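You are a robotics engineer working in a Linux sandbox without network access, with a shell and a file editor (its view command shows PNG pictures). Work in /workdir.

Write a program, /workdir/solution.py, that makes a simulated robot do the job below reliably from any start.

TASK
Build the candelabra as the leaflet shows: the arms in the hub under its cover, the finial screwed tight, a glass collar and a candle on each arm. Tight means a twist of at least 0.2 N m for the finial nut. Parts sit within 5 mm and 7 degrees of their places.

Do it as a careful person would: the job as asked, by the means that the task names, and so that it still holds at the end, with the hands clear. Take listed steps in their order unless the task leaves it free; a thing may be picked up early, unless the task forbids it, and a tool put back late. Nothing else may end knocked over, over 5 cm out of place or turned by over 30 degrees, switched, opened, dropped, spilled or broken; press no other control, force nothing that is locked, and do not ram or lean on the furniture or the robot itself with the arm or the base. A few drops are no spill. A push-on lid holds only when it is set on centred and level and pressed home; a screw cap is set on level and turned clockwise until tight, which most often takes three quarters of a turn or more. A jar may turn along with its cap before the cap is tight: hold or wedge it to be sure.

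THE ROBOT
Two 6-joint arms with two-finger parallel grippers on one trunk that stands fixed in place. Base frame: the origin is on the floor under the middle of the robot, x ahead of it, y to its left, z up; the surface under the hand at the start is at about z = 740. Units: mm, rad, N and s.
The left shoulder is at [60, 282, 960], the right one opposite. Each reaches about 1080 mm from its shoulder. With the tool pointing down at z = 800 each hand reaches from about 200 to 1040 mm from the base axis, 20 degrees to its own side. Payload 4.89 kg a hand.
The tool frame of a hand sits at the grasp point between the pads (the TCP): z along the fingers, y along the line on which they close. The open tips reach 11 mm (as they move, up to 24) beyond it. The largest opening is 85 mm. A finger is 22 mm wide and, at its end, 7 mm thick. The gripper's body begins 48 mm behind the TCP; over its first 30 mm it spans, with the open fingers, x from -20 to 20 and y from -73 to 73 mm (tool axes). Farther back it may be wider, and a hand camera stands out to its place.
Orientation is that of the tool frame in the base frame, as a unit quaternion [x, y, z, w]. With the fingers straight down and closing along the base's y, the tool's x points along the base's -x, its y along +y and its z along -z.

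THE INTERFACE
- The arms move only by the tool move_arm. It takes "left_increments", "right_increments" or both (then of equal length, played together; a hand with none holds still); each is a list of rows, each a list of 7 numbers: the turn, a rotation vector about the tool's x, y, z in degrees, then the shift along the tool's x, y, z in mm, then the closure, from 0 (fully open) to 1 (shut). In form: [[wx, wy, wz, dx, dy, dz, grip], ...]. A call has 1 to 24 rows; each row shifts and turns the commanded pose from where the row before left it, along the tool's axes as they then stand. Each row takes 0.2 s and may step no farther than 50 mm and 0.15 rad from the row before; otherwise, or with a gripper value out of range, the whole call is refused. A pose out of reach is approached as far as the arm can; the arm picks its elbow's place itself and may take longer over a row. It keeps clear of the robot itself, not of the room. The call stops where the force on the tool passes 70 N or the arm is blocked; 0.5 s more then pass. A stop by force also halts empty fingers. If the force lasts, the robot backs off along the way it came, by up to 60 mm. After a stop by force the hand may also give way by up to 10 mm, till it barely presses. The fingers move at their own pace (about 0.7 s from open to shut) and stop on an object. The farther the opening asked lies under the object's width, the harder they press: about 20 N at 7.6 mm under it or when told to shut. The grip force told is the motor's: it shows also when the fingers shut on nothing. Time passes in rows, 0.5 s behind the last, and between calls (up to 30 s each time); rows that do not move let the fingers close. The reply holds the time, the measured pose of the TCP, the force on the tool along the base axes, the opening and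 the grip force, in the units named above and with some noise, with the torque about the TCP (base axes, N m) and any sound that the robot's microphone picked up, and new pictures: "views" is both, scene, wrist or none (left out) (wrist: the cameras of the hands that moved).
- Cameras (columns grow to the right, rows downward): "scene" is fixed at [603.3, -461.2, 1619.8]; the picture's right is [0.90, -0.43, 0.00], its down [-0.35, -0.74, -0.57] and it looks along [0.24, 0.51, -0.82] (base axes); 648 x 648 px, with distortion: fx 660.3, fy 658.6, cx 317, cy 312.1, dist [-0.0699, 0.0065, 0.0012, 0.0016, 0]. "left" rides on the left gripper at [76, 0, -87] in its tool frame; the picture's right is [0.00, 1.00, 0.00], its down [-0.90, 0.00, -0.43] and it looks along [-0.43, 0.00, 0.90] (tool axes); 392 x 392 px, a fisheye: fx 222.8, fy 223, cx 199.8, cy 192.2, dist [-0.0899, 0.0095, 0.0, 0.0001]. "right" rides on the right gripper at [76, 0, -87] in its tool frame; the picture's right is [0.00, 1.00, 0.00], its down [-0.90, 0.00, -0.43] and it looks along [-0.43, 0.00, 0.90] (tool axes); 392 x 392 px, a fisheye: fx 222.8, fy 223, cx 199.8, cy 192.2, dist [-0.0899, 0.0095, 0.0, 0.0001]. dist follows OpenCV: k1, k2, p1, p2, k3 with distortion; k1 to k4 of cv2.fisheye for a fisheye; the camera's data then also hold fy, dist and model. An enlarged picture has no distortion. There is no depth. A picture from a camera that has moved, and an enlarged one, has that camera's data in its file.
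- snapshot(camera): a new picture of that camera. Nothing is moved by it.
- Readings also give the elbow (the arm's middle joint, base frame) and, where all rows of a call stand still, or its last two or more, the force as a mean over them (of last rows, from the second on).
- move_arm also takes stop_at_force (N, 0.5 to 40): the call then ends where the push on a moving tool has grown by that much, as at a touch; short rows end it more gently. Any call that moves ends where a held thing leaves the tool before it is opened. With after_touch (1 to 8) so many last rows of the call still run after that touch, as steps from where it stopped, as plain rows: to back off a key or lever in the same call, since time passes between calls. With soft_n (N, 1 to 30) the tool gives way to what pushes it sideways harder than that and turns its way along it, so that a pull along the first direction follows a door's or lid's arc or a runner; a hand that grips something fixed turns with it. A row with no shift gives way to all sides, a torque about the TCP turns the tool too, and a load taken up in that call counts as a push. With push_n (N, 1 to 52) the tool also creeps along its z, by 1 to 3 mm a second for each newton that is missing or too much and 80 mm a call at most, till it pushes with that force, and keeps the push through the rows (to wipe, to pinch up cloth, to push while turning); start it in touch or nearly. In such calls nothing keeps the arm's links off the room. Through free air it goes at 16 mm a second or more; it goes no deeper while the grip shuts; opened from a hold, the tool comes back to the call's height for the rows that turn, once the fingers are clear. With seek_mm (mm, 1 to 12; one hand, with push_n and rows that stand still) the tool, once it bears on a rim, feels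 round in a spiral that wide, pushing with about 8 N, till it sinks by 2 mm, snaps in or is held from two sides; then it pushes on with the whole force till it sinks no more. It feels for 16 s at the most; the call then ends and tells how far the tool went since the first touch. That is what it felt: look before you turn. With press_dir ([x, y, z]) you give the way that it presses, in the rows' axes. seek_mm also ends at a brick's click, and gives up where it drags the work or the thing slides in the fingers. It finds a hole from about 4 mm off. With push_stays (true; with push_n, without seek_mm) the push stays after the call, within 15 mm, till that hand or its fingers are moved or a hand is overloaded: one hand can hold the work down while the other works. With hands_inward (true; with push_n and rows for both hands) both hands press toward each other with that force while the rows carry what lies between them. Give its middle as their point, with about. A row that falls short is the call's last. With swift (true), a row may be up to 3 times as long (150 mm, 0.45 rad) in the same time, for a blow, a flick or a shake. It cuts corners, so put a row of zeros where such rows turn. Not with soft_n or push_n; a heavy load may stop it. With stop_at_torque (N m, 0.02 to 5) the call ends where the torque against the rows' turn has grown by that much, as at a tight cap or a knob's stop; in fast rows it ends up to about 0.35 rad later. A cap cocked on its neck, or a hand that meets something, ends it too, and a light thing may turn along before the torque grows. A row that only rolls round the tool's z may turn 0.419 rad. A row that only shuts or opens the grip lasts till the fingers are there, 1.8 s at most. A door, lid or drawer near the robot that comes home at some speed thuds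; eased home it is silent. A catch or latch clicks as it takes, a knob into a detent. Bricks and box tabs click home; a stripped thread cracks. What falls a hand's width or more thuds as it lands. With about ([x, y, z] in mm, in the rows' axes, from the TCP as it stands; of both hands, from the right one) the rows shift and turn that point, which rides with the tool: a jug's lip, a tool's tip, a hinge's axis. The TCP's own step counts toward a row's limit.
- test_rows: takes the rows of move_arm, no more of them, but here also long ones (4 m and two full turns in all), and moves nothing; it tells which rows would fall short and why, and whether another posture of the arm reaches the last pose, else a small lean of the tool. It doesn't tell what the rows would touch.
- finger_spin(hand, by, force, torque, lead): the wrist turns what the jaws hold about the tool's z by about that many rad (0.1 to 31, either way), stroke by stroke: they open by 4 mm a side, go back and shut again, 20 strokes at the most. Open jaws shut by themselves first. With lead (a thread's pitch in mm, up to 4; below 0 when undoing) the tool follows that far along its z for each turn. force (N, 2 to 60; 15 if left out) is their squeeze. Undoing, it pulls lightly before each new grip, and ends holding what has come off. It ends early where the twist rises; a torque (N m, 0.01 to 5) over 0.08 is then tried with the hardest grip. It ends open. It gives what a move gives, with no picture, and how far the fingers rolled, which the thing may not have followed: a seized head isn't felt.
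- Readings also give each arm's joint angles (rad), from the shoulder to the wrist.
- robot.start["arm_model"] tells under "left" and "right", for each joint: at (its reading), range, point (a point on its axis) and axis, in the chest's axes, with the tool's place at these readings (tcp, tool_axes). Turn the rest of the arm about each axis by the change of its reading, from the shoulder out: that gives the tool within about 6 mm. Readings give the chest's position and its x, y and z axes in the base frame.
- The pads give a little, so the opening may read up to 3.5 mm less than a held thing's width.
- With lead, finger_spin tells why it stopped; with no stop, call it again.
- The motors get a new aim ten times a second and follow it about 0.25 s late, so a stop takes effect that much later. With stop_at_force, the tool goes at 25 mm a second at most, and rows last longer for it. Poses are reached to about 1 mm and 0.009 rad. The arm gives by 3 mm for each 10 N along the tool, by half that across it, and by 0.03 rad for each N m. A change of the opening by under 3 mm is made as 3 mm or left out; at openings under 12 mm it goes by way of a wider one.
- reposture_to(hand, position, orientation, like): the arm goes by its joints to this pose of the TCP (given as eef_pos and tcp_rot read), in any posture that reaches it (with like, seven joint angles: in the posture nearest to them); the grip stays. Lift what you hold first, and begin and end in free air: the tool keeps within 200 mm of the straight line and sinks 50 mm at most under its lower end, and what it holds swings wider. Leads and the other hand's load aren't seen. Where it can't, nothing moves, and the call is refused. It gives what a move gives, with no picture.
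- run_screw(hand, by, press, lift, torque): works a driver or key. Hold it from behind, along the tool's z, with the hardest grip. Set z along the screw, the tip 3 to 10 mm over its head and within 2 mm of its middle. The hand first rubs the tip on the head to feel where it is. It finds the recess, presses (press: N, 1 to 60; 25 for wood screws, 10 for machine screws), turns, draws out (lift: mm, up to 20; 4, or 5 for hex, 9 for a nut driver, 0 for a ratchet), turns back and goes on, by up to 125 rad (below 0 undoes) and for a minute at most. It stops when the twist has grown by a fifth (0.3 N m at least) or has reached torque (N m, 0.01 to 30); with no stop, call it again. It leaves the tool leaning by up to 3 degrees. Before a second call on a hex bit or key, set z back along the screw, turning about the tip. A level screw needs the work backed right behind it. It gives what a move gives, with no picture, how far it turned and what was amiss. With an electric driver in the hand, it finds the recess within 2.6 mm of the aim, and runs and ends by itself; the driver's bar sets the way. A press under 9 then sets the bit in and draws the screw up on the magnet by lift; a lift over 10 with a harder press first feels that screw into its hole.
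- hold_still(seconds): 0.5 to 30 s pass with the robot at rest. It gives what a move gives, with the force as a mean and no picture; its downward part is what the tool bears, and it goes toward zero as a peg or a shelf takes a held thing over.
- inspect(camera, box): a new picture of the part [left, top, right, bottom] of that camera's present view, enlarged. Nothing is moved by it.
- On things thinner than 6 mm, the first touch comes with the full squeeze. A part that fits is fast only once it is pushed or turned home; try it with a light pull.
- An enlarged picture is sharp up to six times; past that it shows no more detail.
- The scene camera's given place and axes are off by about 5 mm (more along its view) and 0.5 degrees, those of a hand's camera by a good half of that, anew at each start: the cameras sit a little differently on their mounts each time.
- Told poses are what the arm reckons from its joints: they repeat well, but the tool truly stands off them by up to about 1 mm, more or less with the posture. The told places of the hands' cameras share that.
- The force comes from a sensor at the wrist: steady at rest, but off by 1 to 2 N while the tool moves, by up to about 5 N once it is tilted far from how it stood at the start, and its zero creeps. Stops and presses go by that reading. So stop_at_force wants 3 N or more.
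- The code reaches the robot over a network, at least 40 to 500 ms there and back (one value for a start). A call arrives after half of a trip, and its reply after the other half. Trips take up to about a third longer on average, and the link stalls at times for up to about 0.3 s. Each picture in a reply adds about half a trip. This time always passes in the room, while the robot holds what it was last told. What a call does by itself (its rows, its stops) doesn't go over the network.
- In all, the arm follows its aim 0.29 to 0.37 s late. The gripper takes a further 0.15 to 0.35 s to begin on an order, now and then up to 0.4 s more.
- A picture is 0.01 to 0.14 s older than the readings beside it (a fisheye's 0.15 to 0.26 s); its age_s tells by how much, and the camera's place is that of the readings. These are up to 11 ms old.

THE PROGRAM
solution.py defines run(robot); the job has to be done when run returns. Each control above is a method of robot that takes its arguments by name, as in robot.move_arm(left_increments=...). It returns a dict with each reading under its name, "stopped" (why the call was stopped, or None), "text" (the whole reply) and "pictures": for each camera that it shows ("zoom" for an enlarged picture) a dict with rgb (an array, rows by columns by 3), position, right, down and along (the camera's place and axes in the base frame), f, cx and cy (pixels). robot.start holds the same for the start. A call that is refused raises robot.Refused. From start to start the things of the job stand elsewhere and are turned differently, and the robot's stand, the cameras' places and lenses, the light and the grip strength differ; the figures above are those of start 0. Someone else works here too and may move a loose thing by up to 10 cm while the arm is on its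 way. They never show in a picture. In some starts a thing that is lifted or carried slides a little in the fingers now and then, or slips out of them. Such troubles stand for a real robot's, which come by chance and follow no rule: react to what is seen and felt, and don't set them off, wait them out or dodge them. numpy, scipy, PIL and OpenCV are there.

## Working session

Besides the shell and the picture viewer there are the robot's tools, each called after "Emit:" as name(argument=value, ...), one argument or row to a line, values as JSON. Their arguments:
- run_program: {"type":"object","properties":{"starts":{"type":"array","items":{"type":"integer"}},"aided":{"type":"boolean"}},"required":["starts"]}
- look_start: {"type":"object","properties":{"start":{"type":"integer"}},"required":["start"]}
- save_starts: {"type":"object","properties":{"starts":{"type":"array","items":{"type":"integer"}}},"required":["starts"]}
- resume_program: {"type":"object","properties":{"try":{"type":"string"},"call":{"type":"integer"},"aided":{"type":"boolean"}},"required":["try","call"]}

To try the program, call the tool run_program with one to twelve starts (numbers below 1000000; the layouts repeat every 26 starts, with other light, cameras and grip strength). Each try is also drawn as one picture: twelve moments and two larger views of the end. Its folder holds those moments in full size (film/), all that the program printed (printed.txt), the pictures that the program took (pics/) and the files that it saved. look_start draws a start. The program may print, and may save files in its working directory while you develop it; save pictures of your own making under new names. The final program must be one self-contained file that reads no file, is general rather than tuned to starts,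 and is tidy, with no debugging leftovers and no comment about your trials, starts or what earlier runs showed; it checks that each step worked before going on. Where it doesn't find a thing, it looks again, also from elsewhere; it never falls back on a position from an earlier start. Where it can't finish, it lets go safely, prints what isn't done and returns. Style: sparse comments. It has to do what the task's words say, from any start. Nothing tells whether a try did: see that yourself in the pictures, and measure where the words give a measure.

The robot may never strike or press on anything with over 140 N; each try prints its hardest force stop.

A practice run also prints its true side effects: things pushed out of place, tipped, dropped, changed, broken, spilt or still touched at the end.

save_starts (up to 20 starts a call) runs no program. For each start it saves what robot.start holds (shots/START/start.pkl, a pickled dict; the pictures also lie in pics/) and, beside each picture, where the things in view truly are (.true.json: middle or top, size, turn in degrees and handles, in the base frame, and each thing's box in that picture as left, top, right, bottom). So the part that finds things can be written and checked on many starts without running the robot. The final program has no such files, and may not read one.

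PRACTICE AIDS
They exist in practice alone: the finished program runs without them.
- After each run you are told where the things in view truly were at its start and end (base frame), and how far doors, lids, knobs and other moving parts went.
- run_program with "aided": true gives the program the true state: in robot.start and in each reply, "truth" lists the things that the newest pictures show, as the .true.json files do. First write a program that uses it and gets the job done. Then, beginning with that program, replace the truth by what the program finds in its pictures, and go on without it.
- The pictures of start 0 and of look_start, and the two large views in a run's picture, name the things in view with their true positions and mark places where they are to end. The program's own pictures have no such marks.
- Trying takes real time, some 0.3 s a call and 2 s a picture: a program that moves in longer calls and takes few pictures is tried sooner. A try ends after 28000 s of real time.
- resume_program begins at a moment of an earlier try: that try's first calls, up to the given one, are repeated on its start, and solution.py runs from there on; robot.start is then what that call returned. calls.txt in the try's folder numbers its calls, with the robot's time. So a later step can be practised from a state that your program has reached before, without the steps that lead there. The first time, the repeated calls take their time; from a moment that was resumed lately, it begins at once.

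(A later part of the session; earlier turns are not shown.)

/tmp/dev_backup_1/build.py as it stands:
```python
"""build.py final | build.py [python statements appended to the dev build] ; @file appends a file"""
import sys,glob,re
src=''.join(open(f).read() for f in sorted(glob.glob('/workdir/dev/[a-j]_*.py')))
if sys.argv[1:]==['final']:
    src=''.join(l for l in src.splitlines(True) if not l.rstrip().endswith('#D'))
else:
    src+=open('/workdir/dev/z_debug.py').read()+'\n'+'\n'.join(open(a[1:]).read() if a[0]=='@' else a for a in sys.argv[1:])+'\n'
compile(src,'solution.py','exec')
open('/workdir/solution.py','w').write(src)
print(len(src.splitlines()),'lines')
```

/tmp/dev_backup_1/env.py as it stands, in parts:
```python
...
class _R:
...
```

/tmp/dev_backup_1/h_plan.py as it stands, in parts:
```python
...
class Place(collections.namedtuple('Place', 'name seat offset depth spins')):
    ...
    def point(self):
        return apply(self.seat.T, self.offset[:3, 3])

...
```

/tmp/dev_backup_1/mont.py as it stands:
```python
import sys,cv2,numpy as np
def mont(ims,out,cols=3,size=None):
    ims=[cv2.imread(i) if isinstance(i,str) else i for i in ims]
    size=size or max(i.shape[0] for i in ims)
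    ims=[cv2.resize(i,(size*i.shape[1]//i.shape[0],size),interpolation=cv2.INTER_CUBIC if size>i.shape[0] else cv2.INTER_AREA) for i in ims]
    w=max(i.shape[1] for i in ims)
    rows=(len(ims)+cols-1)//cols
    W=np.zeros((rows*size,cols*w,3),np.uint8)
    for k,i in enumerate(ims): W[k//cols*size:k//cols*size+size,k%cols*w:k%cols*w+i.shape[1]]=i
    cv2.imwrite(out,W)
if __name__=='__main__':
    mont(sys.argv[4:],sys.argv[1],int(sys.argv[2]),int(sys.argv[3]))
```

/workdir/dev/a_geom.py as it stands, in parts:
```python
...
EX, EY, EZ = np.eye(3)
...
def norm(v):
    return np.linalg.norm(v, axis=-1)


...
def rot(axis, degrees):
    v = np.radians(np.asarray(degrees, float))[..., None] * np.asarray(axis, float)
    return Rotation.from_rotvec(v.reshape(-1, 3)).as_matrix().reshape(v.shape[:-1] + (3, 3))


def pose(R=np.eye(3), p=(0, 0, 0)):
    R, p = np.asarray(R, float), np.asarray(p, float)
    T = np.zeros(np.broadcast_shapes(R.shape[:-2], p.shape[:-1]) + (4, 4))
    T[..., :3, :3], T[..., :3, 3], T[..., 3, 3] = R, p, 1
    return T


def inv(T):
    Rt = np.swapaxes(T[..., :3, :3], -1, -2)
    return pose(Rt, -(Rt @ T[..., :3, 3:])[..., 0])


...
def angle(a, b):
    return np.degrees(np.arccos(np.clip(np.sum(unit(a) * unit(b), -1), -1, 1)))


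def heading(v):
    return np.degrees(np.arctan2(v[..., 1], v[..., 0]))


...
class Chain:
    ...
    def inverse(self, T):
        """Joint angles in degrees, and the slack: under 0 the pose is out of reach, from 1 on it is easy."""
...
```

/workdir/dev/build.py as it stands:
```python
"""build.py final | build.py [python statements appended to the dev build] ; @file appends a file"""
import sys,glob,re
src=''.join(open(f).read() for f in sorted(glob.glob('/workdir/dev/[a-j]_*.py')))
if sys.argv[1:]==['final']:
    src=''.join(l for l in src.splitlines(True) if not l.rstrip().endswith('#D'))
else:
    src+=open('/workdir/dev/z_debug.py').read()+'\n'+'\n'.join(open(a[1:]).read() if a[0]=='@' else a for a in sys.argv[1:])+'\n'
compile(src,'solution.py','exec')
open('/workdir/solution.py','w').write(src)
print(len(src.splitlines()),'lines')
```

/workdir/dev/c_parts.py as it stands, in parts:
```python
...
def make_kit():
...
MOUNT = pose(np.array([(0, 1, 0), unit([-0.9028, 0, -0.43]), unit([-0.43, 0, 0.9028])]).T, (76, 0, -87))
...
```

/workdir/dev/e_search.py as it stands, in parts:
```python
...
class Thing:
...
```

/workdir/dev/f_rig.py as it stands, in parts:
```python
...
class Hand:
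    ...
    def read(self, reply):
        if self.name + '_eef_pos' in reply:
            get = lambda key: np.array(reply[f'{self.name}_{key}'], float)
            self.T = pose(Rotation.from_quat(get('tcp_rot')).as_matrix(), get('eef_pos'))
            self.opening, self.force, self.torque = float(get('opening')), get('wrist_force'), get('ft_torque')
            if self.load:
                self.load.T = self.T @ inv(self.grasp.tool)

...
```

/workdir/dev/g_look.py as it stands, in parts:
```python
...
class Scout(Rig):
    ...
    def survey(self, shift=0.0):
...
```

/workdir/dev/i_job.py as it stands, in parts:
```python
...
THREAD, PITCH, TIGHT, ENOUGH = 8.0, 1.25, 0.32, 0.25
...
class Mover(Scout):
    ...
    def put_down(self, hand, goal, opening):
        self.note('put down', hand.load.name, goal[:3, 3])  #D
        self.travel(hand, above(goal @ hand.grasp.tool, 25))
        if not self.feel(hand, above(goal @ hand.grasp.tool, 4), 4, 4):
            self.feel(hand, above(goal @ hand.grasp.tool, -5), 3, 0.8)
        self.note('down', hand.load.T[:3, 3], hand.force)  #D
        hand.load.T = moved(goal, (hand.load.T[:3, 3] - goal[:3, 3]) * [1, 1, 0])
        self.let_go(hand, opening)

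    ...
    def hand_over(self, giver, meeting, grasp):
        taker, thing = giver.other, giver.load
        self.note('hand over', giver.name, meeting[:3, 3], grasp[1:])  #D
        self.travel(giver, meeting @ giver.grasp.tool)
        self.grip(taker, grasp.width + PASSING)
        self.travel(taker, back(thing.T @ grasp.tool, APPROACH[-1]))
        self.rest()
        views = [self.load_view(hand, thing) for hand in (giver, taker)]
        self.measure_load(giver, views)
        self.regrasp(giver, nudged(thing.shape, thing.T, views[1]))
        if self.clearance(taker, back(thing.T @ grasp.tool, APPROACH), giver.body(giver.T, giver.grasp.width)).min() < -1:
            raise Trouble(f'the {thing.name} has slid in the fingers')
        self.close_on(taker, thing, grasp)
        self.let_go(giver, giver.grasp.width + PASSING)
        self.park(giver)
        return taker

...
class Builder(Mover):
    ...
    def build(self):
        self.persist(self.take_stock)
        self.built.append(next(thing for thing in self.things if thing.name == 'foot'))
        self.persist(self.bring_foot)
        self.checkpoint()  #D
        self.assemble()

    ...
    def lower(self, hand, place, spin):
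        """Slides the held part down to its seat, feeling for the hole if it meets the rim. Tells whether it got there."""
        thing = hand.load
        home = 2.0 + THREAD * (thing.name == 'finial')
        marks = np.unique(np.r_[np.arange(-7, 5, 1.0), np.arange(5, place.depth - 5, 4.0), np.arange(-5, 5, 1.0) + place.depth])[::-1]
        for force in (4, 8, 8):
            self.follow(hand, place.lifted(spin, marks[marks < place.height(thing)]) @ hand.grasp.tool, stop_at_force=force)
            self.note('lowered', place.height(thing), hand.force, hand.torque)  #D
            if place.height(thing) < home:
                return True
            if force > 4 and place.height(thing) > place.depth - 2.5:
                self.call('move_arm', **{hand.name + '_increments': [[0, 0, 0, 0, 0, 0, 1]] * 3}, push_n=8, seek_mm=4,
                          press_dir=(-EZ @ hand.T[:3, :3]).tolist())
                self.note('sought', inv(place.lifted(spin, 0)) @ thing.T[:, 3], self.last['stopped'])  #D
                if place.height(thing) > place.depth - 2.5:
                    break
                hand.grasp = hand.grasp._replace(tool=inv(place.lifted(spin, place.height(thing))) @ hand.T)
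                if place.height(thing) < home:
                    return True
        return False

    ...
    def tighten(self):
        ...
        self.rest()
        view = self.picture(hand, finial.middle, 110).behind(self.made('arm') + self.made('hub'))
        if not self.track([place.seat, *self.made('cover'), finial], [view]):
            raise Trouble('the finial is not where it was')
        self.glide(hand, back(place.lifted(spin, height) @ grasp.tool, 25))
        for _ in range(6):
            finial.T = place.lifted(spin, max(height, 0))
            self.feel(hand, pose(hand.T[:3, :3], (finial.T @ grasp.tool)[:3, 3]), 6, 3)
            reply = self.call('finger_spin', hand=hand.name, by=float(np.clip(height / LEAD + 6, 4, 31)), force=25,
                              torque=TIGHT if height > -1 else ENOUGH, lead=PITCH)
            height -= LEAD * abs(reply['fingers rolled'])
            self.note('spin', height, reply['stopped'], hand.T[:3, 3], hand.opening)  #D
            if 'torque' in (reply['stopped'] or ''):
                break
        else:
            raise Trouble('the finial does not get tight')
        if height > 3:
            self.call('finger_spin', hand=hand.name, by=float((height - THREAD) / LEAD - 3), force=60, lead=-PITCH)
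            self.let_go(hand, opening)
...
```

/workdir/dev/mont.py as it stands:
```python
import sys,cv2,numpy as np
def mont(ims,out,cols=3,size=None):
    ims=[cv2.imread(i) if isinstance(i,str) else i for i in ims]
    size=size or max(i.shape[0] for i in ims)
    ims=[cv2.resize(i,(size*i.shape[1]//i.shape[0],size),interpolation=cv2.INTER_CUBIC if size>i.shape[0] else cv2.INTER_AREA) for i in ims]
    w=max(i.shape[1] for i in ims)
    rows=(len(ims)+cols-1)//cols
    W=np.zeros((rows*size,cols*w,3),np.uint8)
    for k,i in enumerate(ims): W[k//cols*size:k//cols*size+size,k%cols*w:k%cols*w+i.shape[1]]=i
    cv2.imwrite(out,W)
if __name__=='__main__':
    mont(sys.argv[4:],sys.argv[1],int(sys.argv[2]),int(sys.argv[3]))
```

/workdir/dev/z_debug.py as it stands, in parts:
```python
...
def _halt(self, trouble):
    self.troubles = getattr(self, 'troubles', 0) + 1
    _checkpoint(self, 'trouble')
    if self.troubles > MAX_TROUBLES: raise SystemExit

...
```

```bash
mkdir -p /workdir/dev/known && cp /tmp/known*.pkl /workdir/dev/known/ && cd /workdir && cat > dev/fake.py <<'E'
"""kinematic dry run of the whole program on saved survey poses: python3 dev/fake.py layouts [jitter-seed]"""
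exec(open('/workdir/dev/env.py').read())
class DV:
    def __init__(s,c): s.camera=c; s.eye=c[:3,3]
    def behind(s,t): list(t); return s
    def changed(s,**k): return s
fit=lambda shape,T,*a,**k: T
support=lambda *a,**k: 0.6
def rate(t,*a): t.score=0.6; return 0.6
without=lambda v,*a: v
candidates=lambda shape,views,known,low,high,seeds=(),*a,**k: [Thing(shape,seeds[0])]
class Fake(Builder):
    def call(self,control,**a):
        self.count+=1; self.last={'left_grip_force':0,'right_grip_force':0,'stopped':None}
        if control=='move_arm':
            for h in self.hands:
                for r in a.get(h.name+'_increments',()):
                    assert norm(np.array(r[3:6]))<=50 and np.radians(norm(np.array(r[:3])))<=0.15,r
                    T=h.T@pose(Rotation.from_rotvec(np.radians(r[:3])).as_matrix(),r[3:6]); self.clock+=0.2
                    if 'stop_at_force' in a and h.load and self.floor is not None and (T@inv(h.grasp.tool))[2,3]<self.floor: return dict(stopped='force')
                    h.T=T
                    h.opening=max(85*(1-r[6]),self.width if r[6]>.99 else 0) if not(r[6]>.99 and h.load) else h.grasp.width
                    if h.load: h.load.T=h.T@inv(h.grasp.tool)
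                    if h.chain.inverse(h.T)[1]<-0.05: self.events.append('UNREACH')
        self.clock+=0.7
        return {'stopped':'torque' if control=='finger_spin' and a['by']<20 else None,'fingers rolled':min(a.get('by',0)-(5 if a.get('by',0)<20 else 0),16)}
    floor=None; width=0
    def close_on(self,h,t,g): self.width=g.width; super().close_on(h,t,g)
    def lower(self,h,place,spin):
        self.floor=place.point[2]+THREAD*(place.name=='finial')-0.5
        try: return super().lower(h,place,spin)
        finally: self.floor=None
    def picture(self,h,P,size): self.pics+=1; return DV(h.T@h.mount)
    def calibrate(self,h): h.mount=MOUNT.copy()
    def find_bore(self,h,b,v,n): return b
    def take_stock(self):
        self.survey(); self.things=self.given; self.table=np.array([(602.,-520),(1040,735)])
    def check_load(self,h,v): return RNG.random()>0.2
    def note(self,*a):
        if a[0]=='take': self.events.append(f'{a[1]}:{a[2][0]}')
        elif a[0] in('hand over','put down'): self.events.append(a[0].upper().replace(' ','_'))
        elif a[0]=='TROUBLE': self.events.append('!!'+a[1])
    def checkpoint(self,*a,**k): pass
    def compare(self,t): pass
    def halt(self,t):
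        self.troubles=getattr(self,'troubles',0)+1
        if self.troubles>3: raise SystemExit
def dry(n,change=None):
    r=_R(); r.start=pickle.load(open(f'/workdir/shots/{n}/start.pkl','rb')); b=Fake(r); b.events=[]; b.pics=0
    b.given=[Thing(b.kit[k[0]],k[1]) for k in pickle.load(open(f'/workdir/dev/known/known{n}.pkl','rb'))]
    if change: change(b)
    t0=time.time()
    try: b.build(); res='ok'
    except SystemExit: res='HALT'
    except Trouble as e: res='GAVE UP'
    print(n,res,len(b.built),f'{time.time()-t0:.0f}s calls {b.count} pics {b.pics} sim {b.clock:.0f}',' '.join(b.events),flush=True)
    return b
RNG=np.random.default_rng(0)
if __name__=='__main__' and sys.argv[1:]:
    for n in map(int,sys.argv[1].split(',')): dry(n)
E
python3 -c "
import pickle
for n in range(13): print(n,len(pickle.load(open(f'/workdir/dev/known/known{n}.pkl','rb'))),end='; ')"; (python3 dev/fake.py 0,1,2,3,4,5,6 > /tmp/f1.txt 2>&1 & python3 dev/fake.py 7,8,9,10,11,12 > /tmp/f2.txt 2>&1; wait); cat /tmp/f1.txt /tmp/f2.txt | cut -c1-420
```

```text
0 17; 1 17; 2 17; 3 17; 4 17; 5 17; 6 17; 7 17; 8 17; 9 17; 10 17; 11 17; 12 17; 0 ok 14 26s calls 369 pics 127 sim 650 foot:l PUT_DOWN bead:l hub:l arm:l arm:l HAND_OVER arm:l HAND_OVER cover:r finial:r HAND_OVER collar:l collar:r collar:r candle:r candle:r candle:r
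Trying again, as no finial can be grasped.
Trying again, as no finial can be grasped.
Trying again, as no finial can be grasped.
Trying again, as no finial can be grasped.
1 HALT 7 58s calls 201 pics 77 sim 350 foot:l PUT_DOWN bead:l hub:l arm:l arm:l arm:l HAND_OVER cover:r !!no finial can be grasped !!no finial can be grasped !!no finial can be grasped !!no finial can be grasped
2 ok 14 44s calls 394 pics 130 sim 703 foot:l PUT_DOWN bead:l HAND_OVER hub:l arm:l arm:l HAND_OVER arm:l HAND_OVER cover:r finial:r PUT_DOWN finial:l collar:l collar:r collar:r candle:r candle:r candle:r
3 ok 14 23s calls 382 pics 126 sim 693 foot:l PUT_DOWN bead:l hub:l arm:l arm:l HAND_OVER arm:l HAND_OVER cover:l finial:l PUT_DOWN finial:l collar:l collar:l collar:r candle:r candle:r candle:r
4 ok 14 24s calls 373 pics 129 sim 664 foot:l PUT_DOWN bead:l hub:l arm:l arm:l HAND_OVER arm:l HAND_OVER cover:r finial:r HAND_OVER collar:l collar:r collar:r candle:r candle:r candle:r
5 ok 14 32s calls 405 pics 139 sim 732 foot:r PUT_DOWN bead:l HAND_OVER hub:l arm:l HAND_OVER arm:l HAND_OVER arm:l HAND_OVER cover:r finial:r HAND_OVER collar:r collar:r collar:r candle:r candle:r candle:r
6 ok 14 21s calls 353 pics 118 sim 652 foot:l PUT_DOWN bead:l hub:l arm:l arm:l arm:l cover:l finial:r PUT_DOWN finial:l collar:l collar:r collar:r candle:l candle:r candle:l
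7 ok 14 25s calls 341 pics 123 sim 582 foot:l PUT_DOWN bead:l hub:l arm:l arm:l arm:l cover:r finial:r HAND_OVER collar:r collar:r collar:r candle:r candle:r candle:r
Trying again, as no finial can be grasped.
Trying again, as no finial can be grasped.
Trying again, as no finial can be grasped.
Trying again, as no finial can be grasped.
8 HALT 7 60s calls 212 pics 79 sim 390 foot:l PUT_DOWN bead:l hub:l arm:l arm:l HAND_OVER arm:l HAND_OVER cover:r !!no finial can be grasped !!no finial can be grasped !!no finial can be grasped !!no finial can be grasped
9 ok 14 30s calls 369 pics 126 sim 670 foot:l PUT_DOWN bead:l hub:l arm:l arm:l arm:l HAND_OVER cover:r finial:r PUT_DOWN finial:l collar:l collar:r collar:r candle:l candle:r candle:r
10 ok 14 34s calls 357 pics 123 sim 623 foot:l PUT_DOWN bead:l hub:l arm:l arm:l arm:l HAND_OVER cover:r finial:r HAND_OVER collar:r collar:r collar:r candle:r candle:r candle:r
11 ok 14 34s calls 357 pics 126 sim 638 foot:l PUT_DOWN bead:l hub:l arm:l arm:l arm:l cover:r finial:r PUT_DOWN finial:l collar:l collar:r collar:r candle:r candle:r candle:r
12 ok 14 24s calls 381 pics 135 sim 682 foot:l PUT_DOWN bead:l hub:l arm:l arm:l HAND_OVER arm:l HAND_OVER cover:r finial:r HAND_OVER collar:r collar:r collar:r candle:r candle:r candle:r
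```

```bash
cd /workdir && cat > /tmp/t6.py <<'E'
exec(open('/workdir/dev/env.py').read())
kit=make_kit()
for n in range(13):
    k=pickle.load(open(f'/workdir/dev/known/known{n}.pkl','rb'))
    T=[x[1] for x in k if x[0]=='finial'][0]; t=Thing(kit['finial'],T); print(n,t.middle,round(angle(T[:3,2],EZ)),round(heading(T[:3,2])))
E
python3 /tmp/t6.py
```

```text
0 [ 727.94 -261.62  762.11] 87 2
1 [ 681.25 -258.09  747.79] 92 -179
2 [ 697.37 -273.83  761.17] 91 127
3 [695.65 629.82 755.9 ] 91 172
4 [ 956.79 -271.    755.69] 87 59
5 [ 955.04 -245.92  755.38] 79 -107
6 [658.54  -0.14 751.95] 90 -121
7 [955.   -88.62 753.49] 90 166
8 [821.66 456.72 767.44] 67 -126
9 [ 731.74 -288.09  762.54] 91 -123
10 [ 732.07 -278.3   763.99] 91 87
11 [ 655.26 -254.38  755.54] 90 113
12 [ 953.68 -106.26  753.85] 93 -124
```

```bash
cd /workdir && cat > /tmp/t6.py <<'E'
exec(open('/workdir/dev/env.py').read())
kit=make_kit()
for n,(P,yaw) in {1:((832,-64,761.8),-126),3:((848,48,761.8),28),8:((718,-198,761.8),-168)}.items():
    f=f'/workdir/dev/known/known{n}.pkl'; k=pickle.load(open(f,'rb'))
    R=rot(EZ,yaw)@rot(EY,90)
    k=[x if x[0]!='finial' else ('finial',pose(R,P-R@kit['finial'].middle)) for x in k]; pickle.dump(k,open(f,'wb'))
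E
python3 /tmp/t6.py; python3 dev/fake.py 1,3,8 | cut -c1-300; python3 dev/build.py "MAX_TROUBLES=7"
```

```text
1 ok 14 19s calls 358 pics 125 sim 632 foot:l PUT_DOWN bead:l hub:l arm:l arm:l arm:l HAND_OVER cover:r finial:r HAND_OVER collar:r collar:r collar:r candle:l candle:r candle:r
3 ok 14 24s calls 385 pics 135 sim 704 foot:l PUT_DOWN bead:l hub:l arm:l arm:l HAND_OVER arm:l HAND_OVER cover:l finial:r HAND_OVER collar:l collar:l collar:r candle:r candle:r candle:r
8 ok 14 29s calls 368 pics 125 sim 661 foot:l PUT_DOWN bead:l hub:l arm:l arm:l HAND_OVER arm:l HAND_OVER cover:r finial:l HAND_OVER collar:r collar:r collar:r candle:r candle:r candle:r
2114 lines
```

Emit:
run_program(
  starts=[2],
  aided=true,
)

```text
start 2: the program ran to its end; ended at 746 s after 350 calls; force stops 0; side effects: none; picture: runs/020_start2/film.png
truly, at the start (base frame, mm): candelabra foot middle [873.0, 99.0, 821.0], turned -35.0 degrees; glass bead middle [642.0, 343.0, 764.0], turned 89.0 degrees; hub cover middle [697.0, -198.0, 759.0], turned -61.0 degrees; arm hub middle [838.0, 306.0, 769.0], turned 140.0 degrees; candelabra arm middle [728.0, 539.0, 756.0], turned 139.0 degrees; glass collar middle [782.0, -58.0, 758.0], turned -8.0 degrees; short candle middle [905.0, -105.0, 795.0], turned -94.0 degrees; candelabra arm middle [795.0, 435.0, 761.0], turned 65.0 degrees; glass collar middle [816.0, -174.0, 758.0], turned -94.0 degrees; short candle middle [901.0, -179.0, 795.0], turned -94.0 degrees; candelabra arm middle [939.0, 481.0, 777.0], turned -179.0 degrees; glass collar middle [788.0, -253.0, 758.0], turned -78.0 degrees; short candle middle [896.0, -254.0, 795.0], turned -94.0 degrees; finial nut middle [698.0, -273.0, 761.0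], turned 127.0 degrees; parts board middle [816.0, -174.0, 752.0], turned -94.0 degrees; parts board middle [819.0, 413.0, 754.0], turned -87.0 degrees
truly, at the end (base frame, mm): candelabra foot middle [685.0, 130.0, 821.0], turned -18.0 degrees; glass bead middle [686.0, 130.0, 803.0], turned 73.0 degrees; hub cover middle [685.0, 130.0, 878.0], turned -47.0 degrees; arm hub middle [686.0, 130.0, 847.0], turned 122.0 degrees; candelabra arm middle [743.0, 98.0, 861.0], turned -29.0 degrees; glass collar middle [782.0, -58.0, 758.0], turned -8.0 degrees; short candle middle [905.0, -105.0, 795.0], turned -94.0 degrees; candelabra arm middle [629.0, 95.0, 861.0], turned -148.0 degrees; glass collar middle [816.0, -174.0, 758.0], turned -94.0 degrees; short candle middle [901.0, -179.0, 795.0], turned -94.0 degrees; candelabra arm middle [684.0, 196.0, 861.0], turned 92.0 degrees; glass collar middle [788.0, -253.0, 758.0], turned -78.0 degrees; short candle middle [896.0, -254.0, 795.0], turned -94.0 degrees; finial nut middle [657.0, -25.0, 753.0], turned 68.0 degrees; parts board middle [819.0, 413.0, 754.0], turned -87.0 degrees; parts board middle [816.0, -174.0, 752.0], turned -94.0 degrees
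Trying again, as the finial cannot be brought to its place in this grasp.
Trying again, as the right arm did not get there: None.
Trying again, as the right arm did not get there: None.
Trying again, as the right arm did not get there: None.
Trying again, as the right arm did not get there: None.
Trying again, as the right arm did not get there: None.
Trying again, as the right arm did not get there: None.
Trying again, as the right arm did not get there: None.
halted at 7 698s
```

Emit:
run_program(
  starts=[1],
  aided=true,
)

```text
start 1: the program ran to its end; ended at 1316 s after 606 calls; force stops 0; side effects: none; picture: runs/021_start1/film.png
truly, at the start (base frame, mm): candelabra foot middle [886.0, 91.0, 821.0], turned 177.0 degrees; glass bead middle [653.0, 580.0, 763.0], turned -90.0 degrees; hub cover middle [732.0, -266.0, 759.0], turned 47.0 degrees; arm hub middle [650.0, 285.0, 765.0], turned -71.0 degrees; candelabra arm middle [669.0, 447.0, 756.0], turned -126.0 degrees; glass collar middle [964.0, -273.0, 750.0], turned -117.0 degrees; short candle middle [895.0, -80.0, 795.0], turned -90.0 degrees; candelabra arm middle [796.0, 454.0, 784.0], turned -90.0 degrees; glass collar middle [819.0, -139.0, 758.0], turned 47.0 degrees; short candle middle [895.0, -155.0, 795.0], turned -90.0 degrees; candelabra arm middle [913.0, 307.0, 777.0], turned 84.0 degrees; glass collar middle [810.0, -240.0, 758.0], turned -90.0 degrees; short candle middle [895.0, -230.0, 795.0], turned -90.0 degrees; finial nut middle [832.0, -64.0, 761.0], turned -126.0 degrees; parts board middle [810.0, -155.0, 752.0], turned -90.0 degrees; parts board middle [795.0, 403.0, 754.0], turned -90.0 degrees
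truly, at the end (base frame, mm): candelabra foot middle [685.0, 70.0, 821.0], turned 178.0 degrees; glass bead middle [685.0, 70.0, 803.0], turned -151.0 degrees; hub cover middle [686.0, 71.0, 878.0], turned 77.0 degrees; arm hub middle [686.0, 70.0, 847.0], turned -88.0 degrees; candelabra arm middle [654.0, 12.0, 861.0], turned -119.0 degrees; glass collar middle [638.0, -18.0, 874.0], turned -101.0 degrees; short candle middle [638.0, -18.0, 917.0], turned -100.0 degrees; candelabra arm middle [752.0, 72.0, 861.0], turned 1.0 degrees; glass collar middle [633.0, 156.0, 874.0], turned 79.0 degrees; short candle middle [787.0, 73.0, 917.0], turned -119.0 degrees; candelabra arm middle [651.0, 127.0, 861.0], turned 122.0 degrees; glass collar middle [786.0, 72.0, 874.0], turned -118.0 degrees; short candle middle [632.0, 156.0, 917.0], turned -59.0 degrees; finial nut middle [685.0, 70.0, 910.0], turned 136.0 degrees; parts board middle [795.0, 403.0, 754.0], turned -90.0 degrees
Trying again, as the finial is not where it was.
BUILT 14 1244s
```

```bash
cd /workdir; ls -la --time-style=full-iso runs/020_start2/solution.py runs/020_start2/film.png runs/021_start1/solution.py runs/021_start1/film.png runs/021_start1/state_*|head -6; awk '$1>103' runs/020_start2/log.txt | cut -c1-170 | grep -v "aligned\|CHECKPOINT"
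```

```text
-rw-r--r-- 1 agent agent 1224179 1970-01-01 00:00:00.000000000 +0000 runs/020_start2/film.png
-rw-r--r-- 1 agent agent  107721 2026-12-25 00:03:53.290702752 +0000 runs/020_start2/solution.py
-rw-r--r-- 1 agent agent 1256559 1970-01-01 00:00:00.000000000 +0000 runs/021_start1/film.png
-rw-r--r-- 1 agent agent  107721 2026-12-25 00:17:05.979110536 +0000 runs/021_start1/solution.py
-rw-r--r-- 1 agent agent    9257 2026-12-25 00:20:15.179075522 +0000 runs/021_start1/state_106.pkl
-rw-r--r-- 1 agent agent    9078 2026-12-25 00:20:26.840214213 +0000 runs/021_start1/state_112.pkl
 104   239s gripped bead 51.70 [0.80 0.10 0.00] 41.60
 105   240s hand over left [742.65 283.66 881.60] (51, 0.00, (11, 330))
 111   251s measured bead 0.39 [-1.26 1.26 1.21] [-2.65 -3.22 2.52]
 111   251s    truth bead at [719.65 280.61 878.07] err [0.65 0.61 -1.93] tilt 98.22 95 yaw 93.45 98.00
 114   256s gripped bead 51.70 [-0.30 -2.30 -0.90] 41.20
 117   261s set on bead right [685.20 130.26 779.39] 69 30.07
 120   268s load bead False 0.33 0.48 [-0.42 0.34 -0.32]
 125   276s tracked foot True [-0.35 -0.69 -0.11] [-0.00 0.01 0.00] 0.35
 125   277s tracked foot True [0.01 -0.02 0.02] [0.00 0.01 -0.00] 0.41
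 126   278s measured bead 0.44 [1.98 0.61 -3.28] [-0.63 -4.82 0.34]
 126   278s    truth bead at [684.38 126.97 996.58] err [0.38 -2.03 0.58] tilt 5.04 4 yaw 74.89 73.00
 131   285s tracked foot True [0.22 0.16 -0.07] [-0.00 0.01 0.00] 0.34
 131   285s tracked foot True [0.02 -0.04 0.06] [-0.00 0.01 -0.00] 0.36
 131   286s measured bead 0.30 [-1.66 0.18 2.72] [-0.29 7.63 0.16]
 131   286s    truth bead at [685.28 131.96 928.38] err [-0.72 0.96 -1.62] tilt 7.49 1 yaw 74.80 73.00
 133   289s lowered 108.77 [-0.50 0.10 -1.60] [-0.03 -0.06 -0.06]
 135   295s lowered -0.24 [-1.50 0.10 1.60] [-0.09 -0.03 -0.05]
 139   299s confirm bead [0.12 0.07 0.47] [0.63 0.40 -0.01] 0.58
 139   299s    truth bead at [685.08 129.69 802.31] err [-0.92 -0.31 -0.69] tilt 0.03 0 yaw 75.00 73.00
 147   311s examined hub (([837.27 305.68 768.98], 0.03, 0.64), ([837.27 305.68 768.98], 0.03, 0.64), ([837.32 305.59 759.12], 179.66, 0.15))
 147   311s    truth hub at [837.27 305.68 768.98] err [-0.73 -0.32 -0.02] tilt 0.03 0 yaw 110.51 140.00
 147   311s take hub left (58, 0.00, (8, 0)) 84 0.03 0.00
 150   316s recheck [-0.07 0.70 0.41] 0.62
 153   320s gripped hub 57.50 [0.90 0.00 -0.50] 40.90
 154   322s set on hub left [685.09 129.68 825.31] 76 0.13
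 157   325s load hub True 0.52 0.55 [0.11 -0.25 0.07]
 158   326s tracked foot True [0.25 1.25 0.13] [0.00 0.00 -0.00] 0.37
 160   331s lowered 63.28 [1.30 0.00 -2.20] [0.02 0.22 -0.01]
 161   335s lowered 1.48 [0.40 0.20 0.20] [0.00 0.13 0.01]
 165   339s confirm hub [0.19 -0.50 1.62] [0.23 0.09 -0.08] 0.56
 165   339s    truth hub at [685.36 130.93 845.94] err [-0.64 0.93 -1.06] tilt 0.03 0 yaw 90.00 120.00
 172   348s examined arm (([938.63 480.90 777.56], 5.72, 0.34), ([938.63 480.90 777.56], 5.72, 0.34), ([930.99 498.91 766.93], 52.70, 0.06))
 172   348s    truth arm at [938.63 480.90 777.56] err [-0.37 -0.10 0.56] tilt 5.72 6 yaw -178.73 -179.00
 172   348s take arm left (11.50, 0.60, 29) 37.50 10.31 16.00
 177   356s recheck [-0.27 -0.32 0.20] 0.32
 180   359s gripped arm 11.90 [0.70 0.70 0.30] 41.70
 181   361s set on arm left [685.36 150.02 855.14] 29.50 15.97
 184   367s load arm True 0.36 0.40 [0.30 -0.13 0.13]
 185   368s tracked hub False [0.09 -2.27 0.04] [-0.01 -0.00 -0.20] 0.43
 191   377s tracked hub True [-0.46 -1.36 0.11] [0.03 -0.00 -0.30] 0.61
 191   377s tracked hub True [-0.01 -0.01 0.03] [0.02 0.00 0.04] 0.64
 191   377s measured arm 0.39 [-0.31 -0.13 0.19] [-0.22 -0.73 0.20]
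 191   377s    truth arm at [685.16 196.73 893.44] err [-0.84 0.73 0.44] tilt 0.63 0 yaw 89.87 90.00
 193   383s lowered 1.09 [1.20 -0.80 -0.50] [0.02 0.18 -0.02]
 197   387s confirm arm [0.44 1.38 0.25] [-1.56 -0.49 0.39] 0.36
 197   387s    truth arm at [684.88 195.35 860.34] err [-0.12 -1.65 1.34] tilt 1.96 3 yaw 90.13 90.00
 205   402s examined arm (([728.75 539.20 756.21], 85.20, 0.36), ([728.75 539.20 756.21], 85.21, 0.36), ([747.12 541.80 775.95], 26.18, 0.06))
 205   402s    truth arm at [728.75 539.20 756.21] err [0.75 0.20 0.21] tilt 85.21 85 yaw 139.89 139.00
 205   403s take arm left (25, 0.50, 494) 51 5.10 90.00
 209   413s recheck [0.32 0.34 0.34] 0.31
 212   417s gripped arm 25.50 [0.50 0.30 0.80] 42.20
 213   420s hand over left [682.07 67.27 875.10] (11.50, 0.00, 10)
 220   438s measured arm 0.31 [-1.29 -0.01 1.67] [-0.20 0.28 -0.70]
 220   438s    truth arm at [718.46 38.58 880.42] err [-1.54 -1.42 0.42] tilt 44.94 45 yaw -29.36 -30.00
 223   443s gripped arm 11.90 [-1.60 0.20 0.10] 42.60
 226   449s set on arm right [701.39 119.92 855.25] 29.50 0.06
 229   454s load arm True 0.35 0.37 [0.02 -0.51 0.02]
 230   456s tracked hub False [0.60 0.20 0.14] [-0.03 -0.02 0.55] 0.43
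 236   468s tracked hub True [0.28 0.12 0.78] [-0.07 -0.00 0.45] 0.39
 236   468s tracked hub True [-0.06 0.18 0.10] [-0.03 -0.02 0.25] 0.40
 236   468s measured arm 0.34 [-0.97 0.01 0.85] [0.16 0.17 -0.09]
 236   468s    truth arm at [741.66 96.29 892.43] err [0.66 -0.71 0.43] tilt 0.57 0 yaw -30.14 -30.00
 238   475s lowered -0.20 [-0.40 -0.20 1.50] [-0.01 0.00 0.00]
 242   479s confirm arm [0.44 -0.62 0.28] [-0.14 1.00 -0.18] 0.41
 242   479s    truth arm at [742.28 97.27 861.19] err [-0.72 0.27 1.19] tilt 1.98 3 yaw -29.74 -30.00
 250   492s examined arm (([794.74 435.13 760.81], 85.38, 0.33), ([794.74 435.13 760.81], 85.38, 0.33), ([803.05 474.63 756.98], 85.66, 0.10))
 250   492s    truth arm at [794.74 435.13 760.81] err [-0.26 0.13 -0.19] tilt 85.38 85 yaw 64.42 65.00
 250   495s take arm left (25, 1.10, 782) 43 8.64 90.00
 254   501s recheck [0.51 -0.49 0.36] 0.29
 257   505s gripped arm 25.50 [0.30 0.90 0.10] 41.90
 258   507s hand over left [762.70 -98.99 875.23] (11.50, 0.00, 11)
 265   524s measured arm 0.32 [-0.55 0.12 1.32] [-0.44 0.23 0.17]
 265   524s    truth arm at [718.67 -80.20 877.86] err [-0.33 -0.20 -2.14] tilt 44.64 45 yaw 149.71 150.00
 268   530s gripped arm 11.90 [-1.30 0.30 -0.10] 41.90
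 271   537s set on arm right [668.65 120.19 856.15] 29.50 0.40
 274   543s load arm True 0.26 0.30 [0.37 0.05 0.14]
 275   545s tracked hub False [0.37 -0.39 0.03] [0.00 0.02 -0.81] 0.41
 281   556s tracked hub True [0.20 -0.09 -0.06] [-0.03 0.06 1.24] 0.43
 281   557s tracked hub True [-0.01 0.06 0.02] [-0.01 0.06 0.53] 0.48
 281   559s measured arm 0.29 [-0.11 0.47 -2.27] [0.01 -2.34 -0.31]
 281   559s    truth arm at [628.89 97.36 895.92] err [-0.11 -0.64 -0.08] tilt 2.09 0 yaw -149.18 -149.00
 283   566s lowered 1.78 [-0.20 0.10 1.20] [-0.04 -0.01 0.00]
 287   572s confirm arm [0.27 -0.78 -0.31] [0.63 0.58 -1.06] 0.27
 287   572s    truth arm at [629.22 95.51 861.30] err [0.22 0.51 0.30] tilt 1.85 1 yaw -148.84 -148.00
 295   583s examined cover (([696.70 -198.27 758.44], 0.02, 0.50), ([696.70 -198.27 758.44], 0.02, 0.50), ([695.67 -198.17 767.54], 25.75, 0.17))
 295   583s    truth cover at [696.70 -198.27 758.44] err [-0.30 -0.27 -0.56] tilt 0.02 0 yaw 0.01 -61.00
 295   583s take cover right (54, 0.00, (3.50, 0)) 80 0.02 0.00
 299   588s recheck [0.05 0.39 0.02] 0.55
 302   593s gripped cover 51.70 [0.30 0.30 0.80] 41.00
 303   594s set on cover right [685.37 130.92 866.44] 72 0.15
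 306   601s load cover True 0.64 0.67 [-0.31 -0.18 -0.24]
 307   603s tracked foot True [-0.03 -0.94 0.09] [-0.00 0.00 0.00] 0.41
 309   612s lowered 0.37 [-0.30 0.40 1.50] [-0.08 -0.05 -0.02]
 313   617s confirm cover [-0.17 -1.08 0.29] [-2.92 1.81 0.14] 0.54
 313   617s    truth cover at [685.35 129.99 877.53] err [0.35 -0.01 -0.47] tilt 0.03 0 yaw 15.00 -47.00
 320   627s examined finial (([699.77 -271.87 760.28], 89.70, 0.39), ([699.77 -271.87 760.28], 89.69, 0.38), ([714.53 -291.01 759.87], 91.23, 0.16))
 320   627s    truth finial at [699.77 -271.87 760.28] err [-0.23 0.13 -0.72] tilt 89.70 90 yaw -142.55 38.00
 320   642s take finial right (27, 0.60, (3, 330)) 53 59.70 30.00
 325   656s recheck [-0.53 0.21 -0.16] 0.41
 328   661s gripped finial 26.90 [1.00 0.80 -0.50] 42.10
 329   667s put down finial [675.41 -33.02 753.77]
 332   680s down [675.81 -33.12 752.33] [0.10 0.20 0.30]
 334   682s TROUBLE the finial cannot be brought to its place in this grasp
 338   687s TROUBLE the right arm did not get there: None
 340   689s TROUBLE the right arm did not get there: None
 342   691s TROUBLE the right arm did not get there: None
 344   692s TROUBLE the right arm did not get there: None
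 346   694s TROUBLE the right arm did not get there: None
 348   696s TROUBLE the right arm did not get there: None
 350   698s TROUBLE the right arm did not get there: None
```

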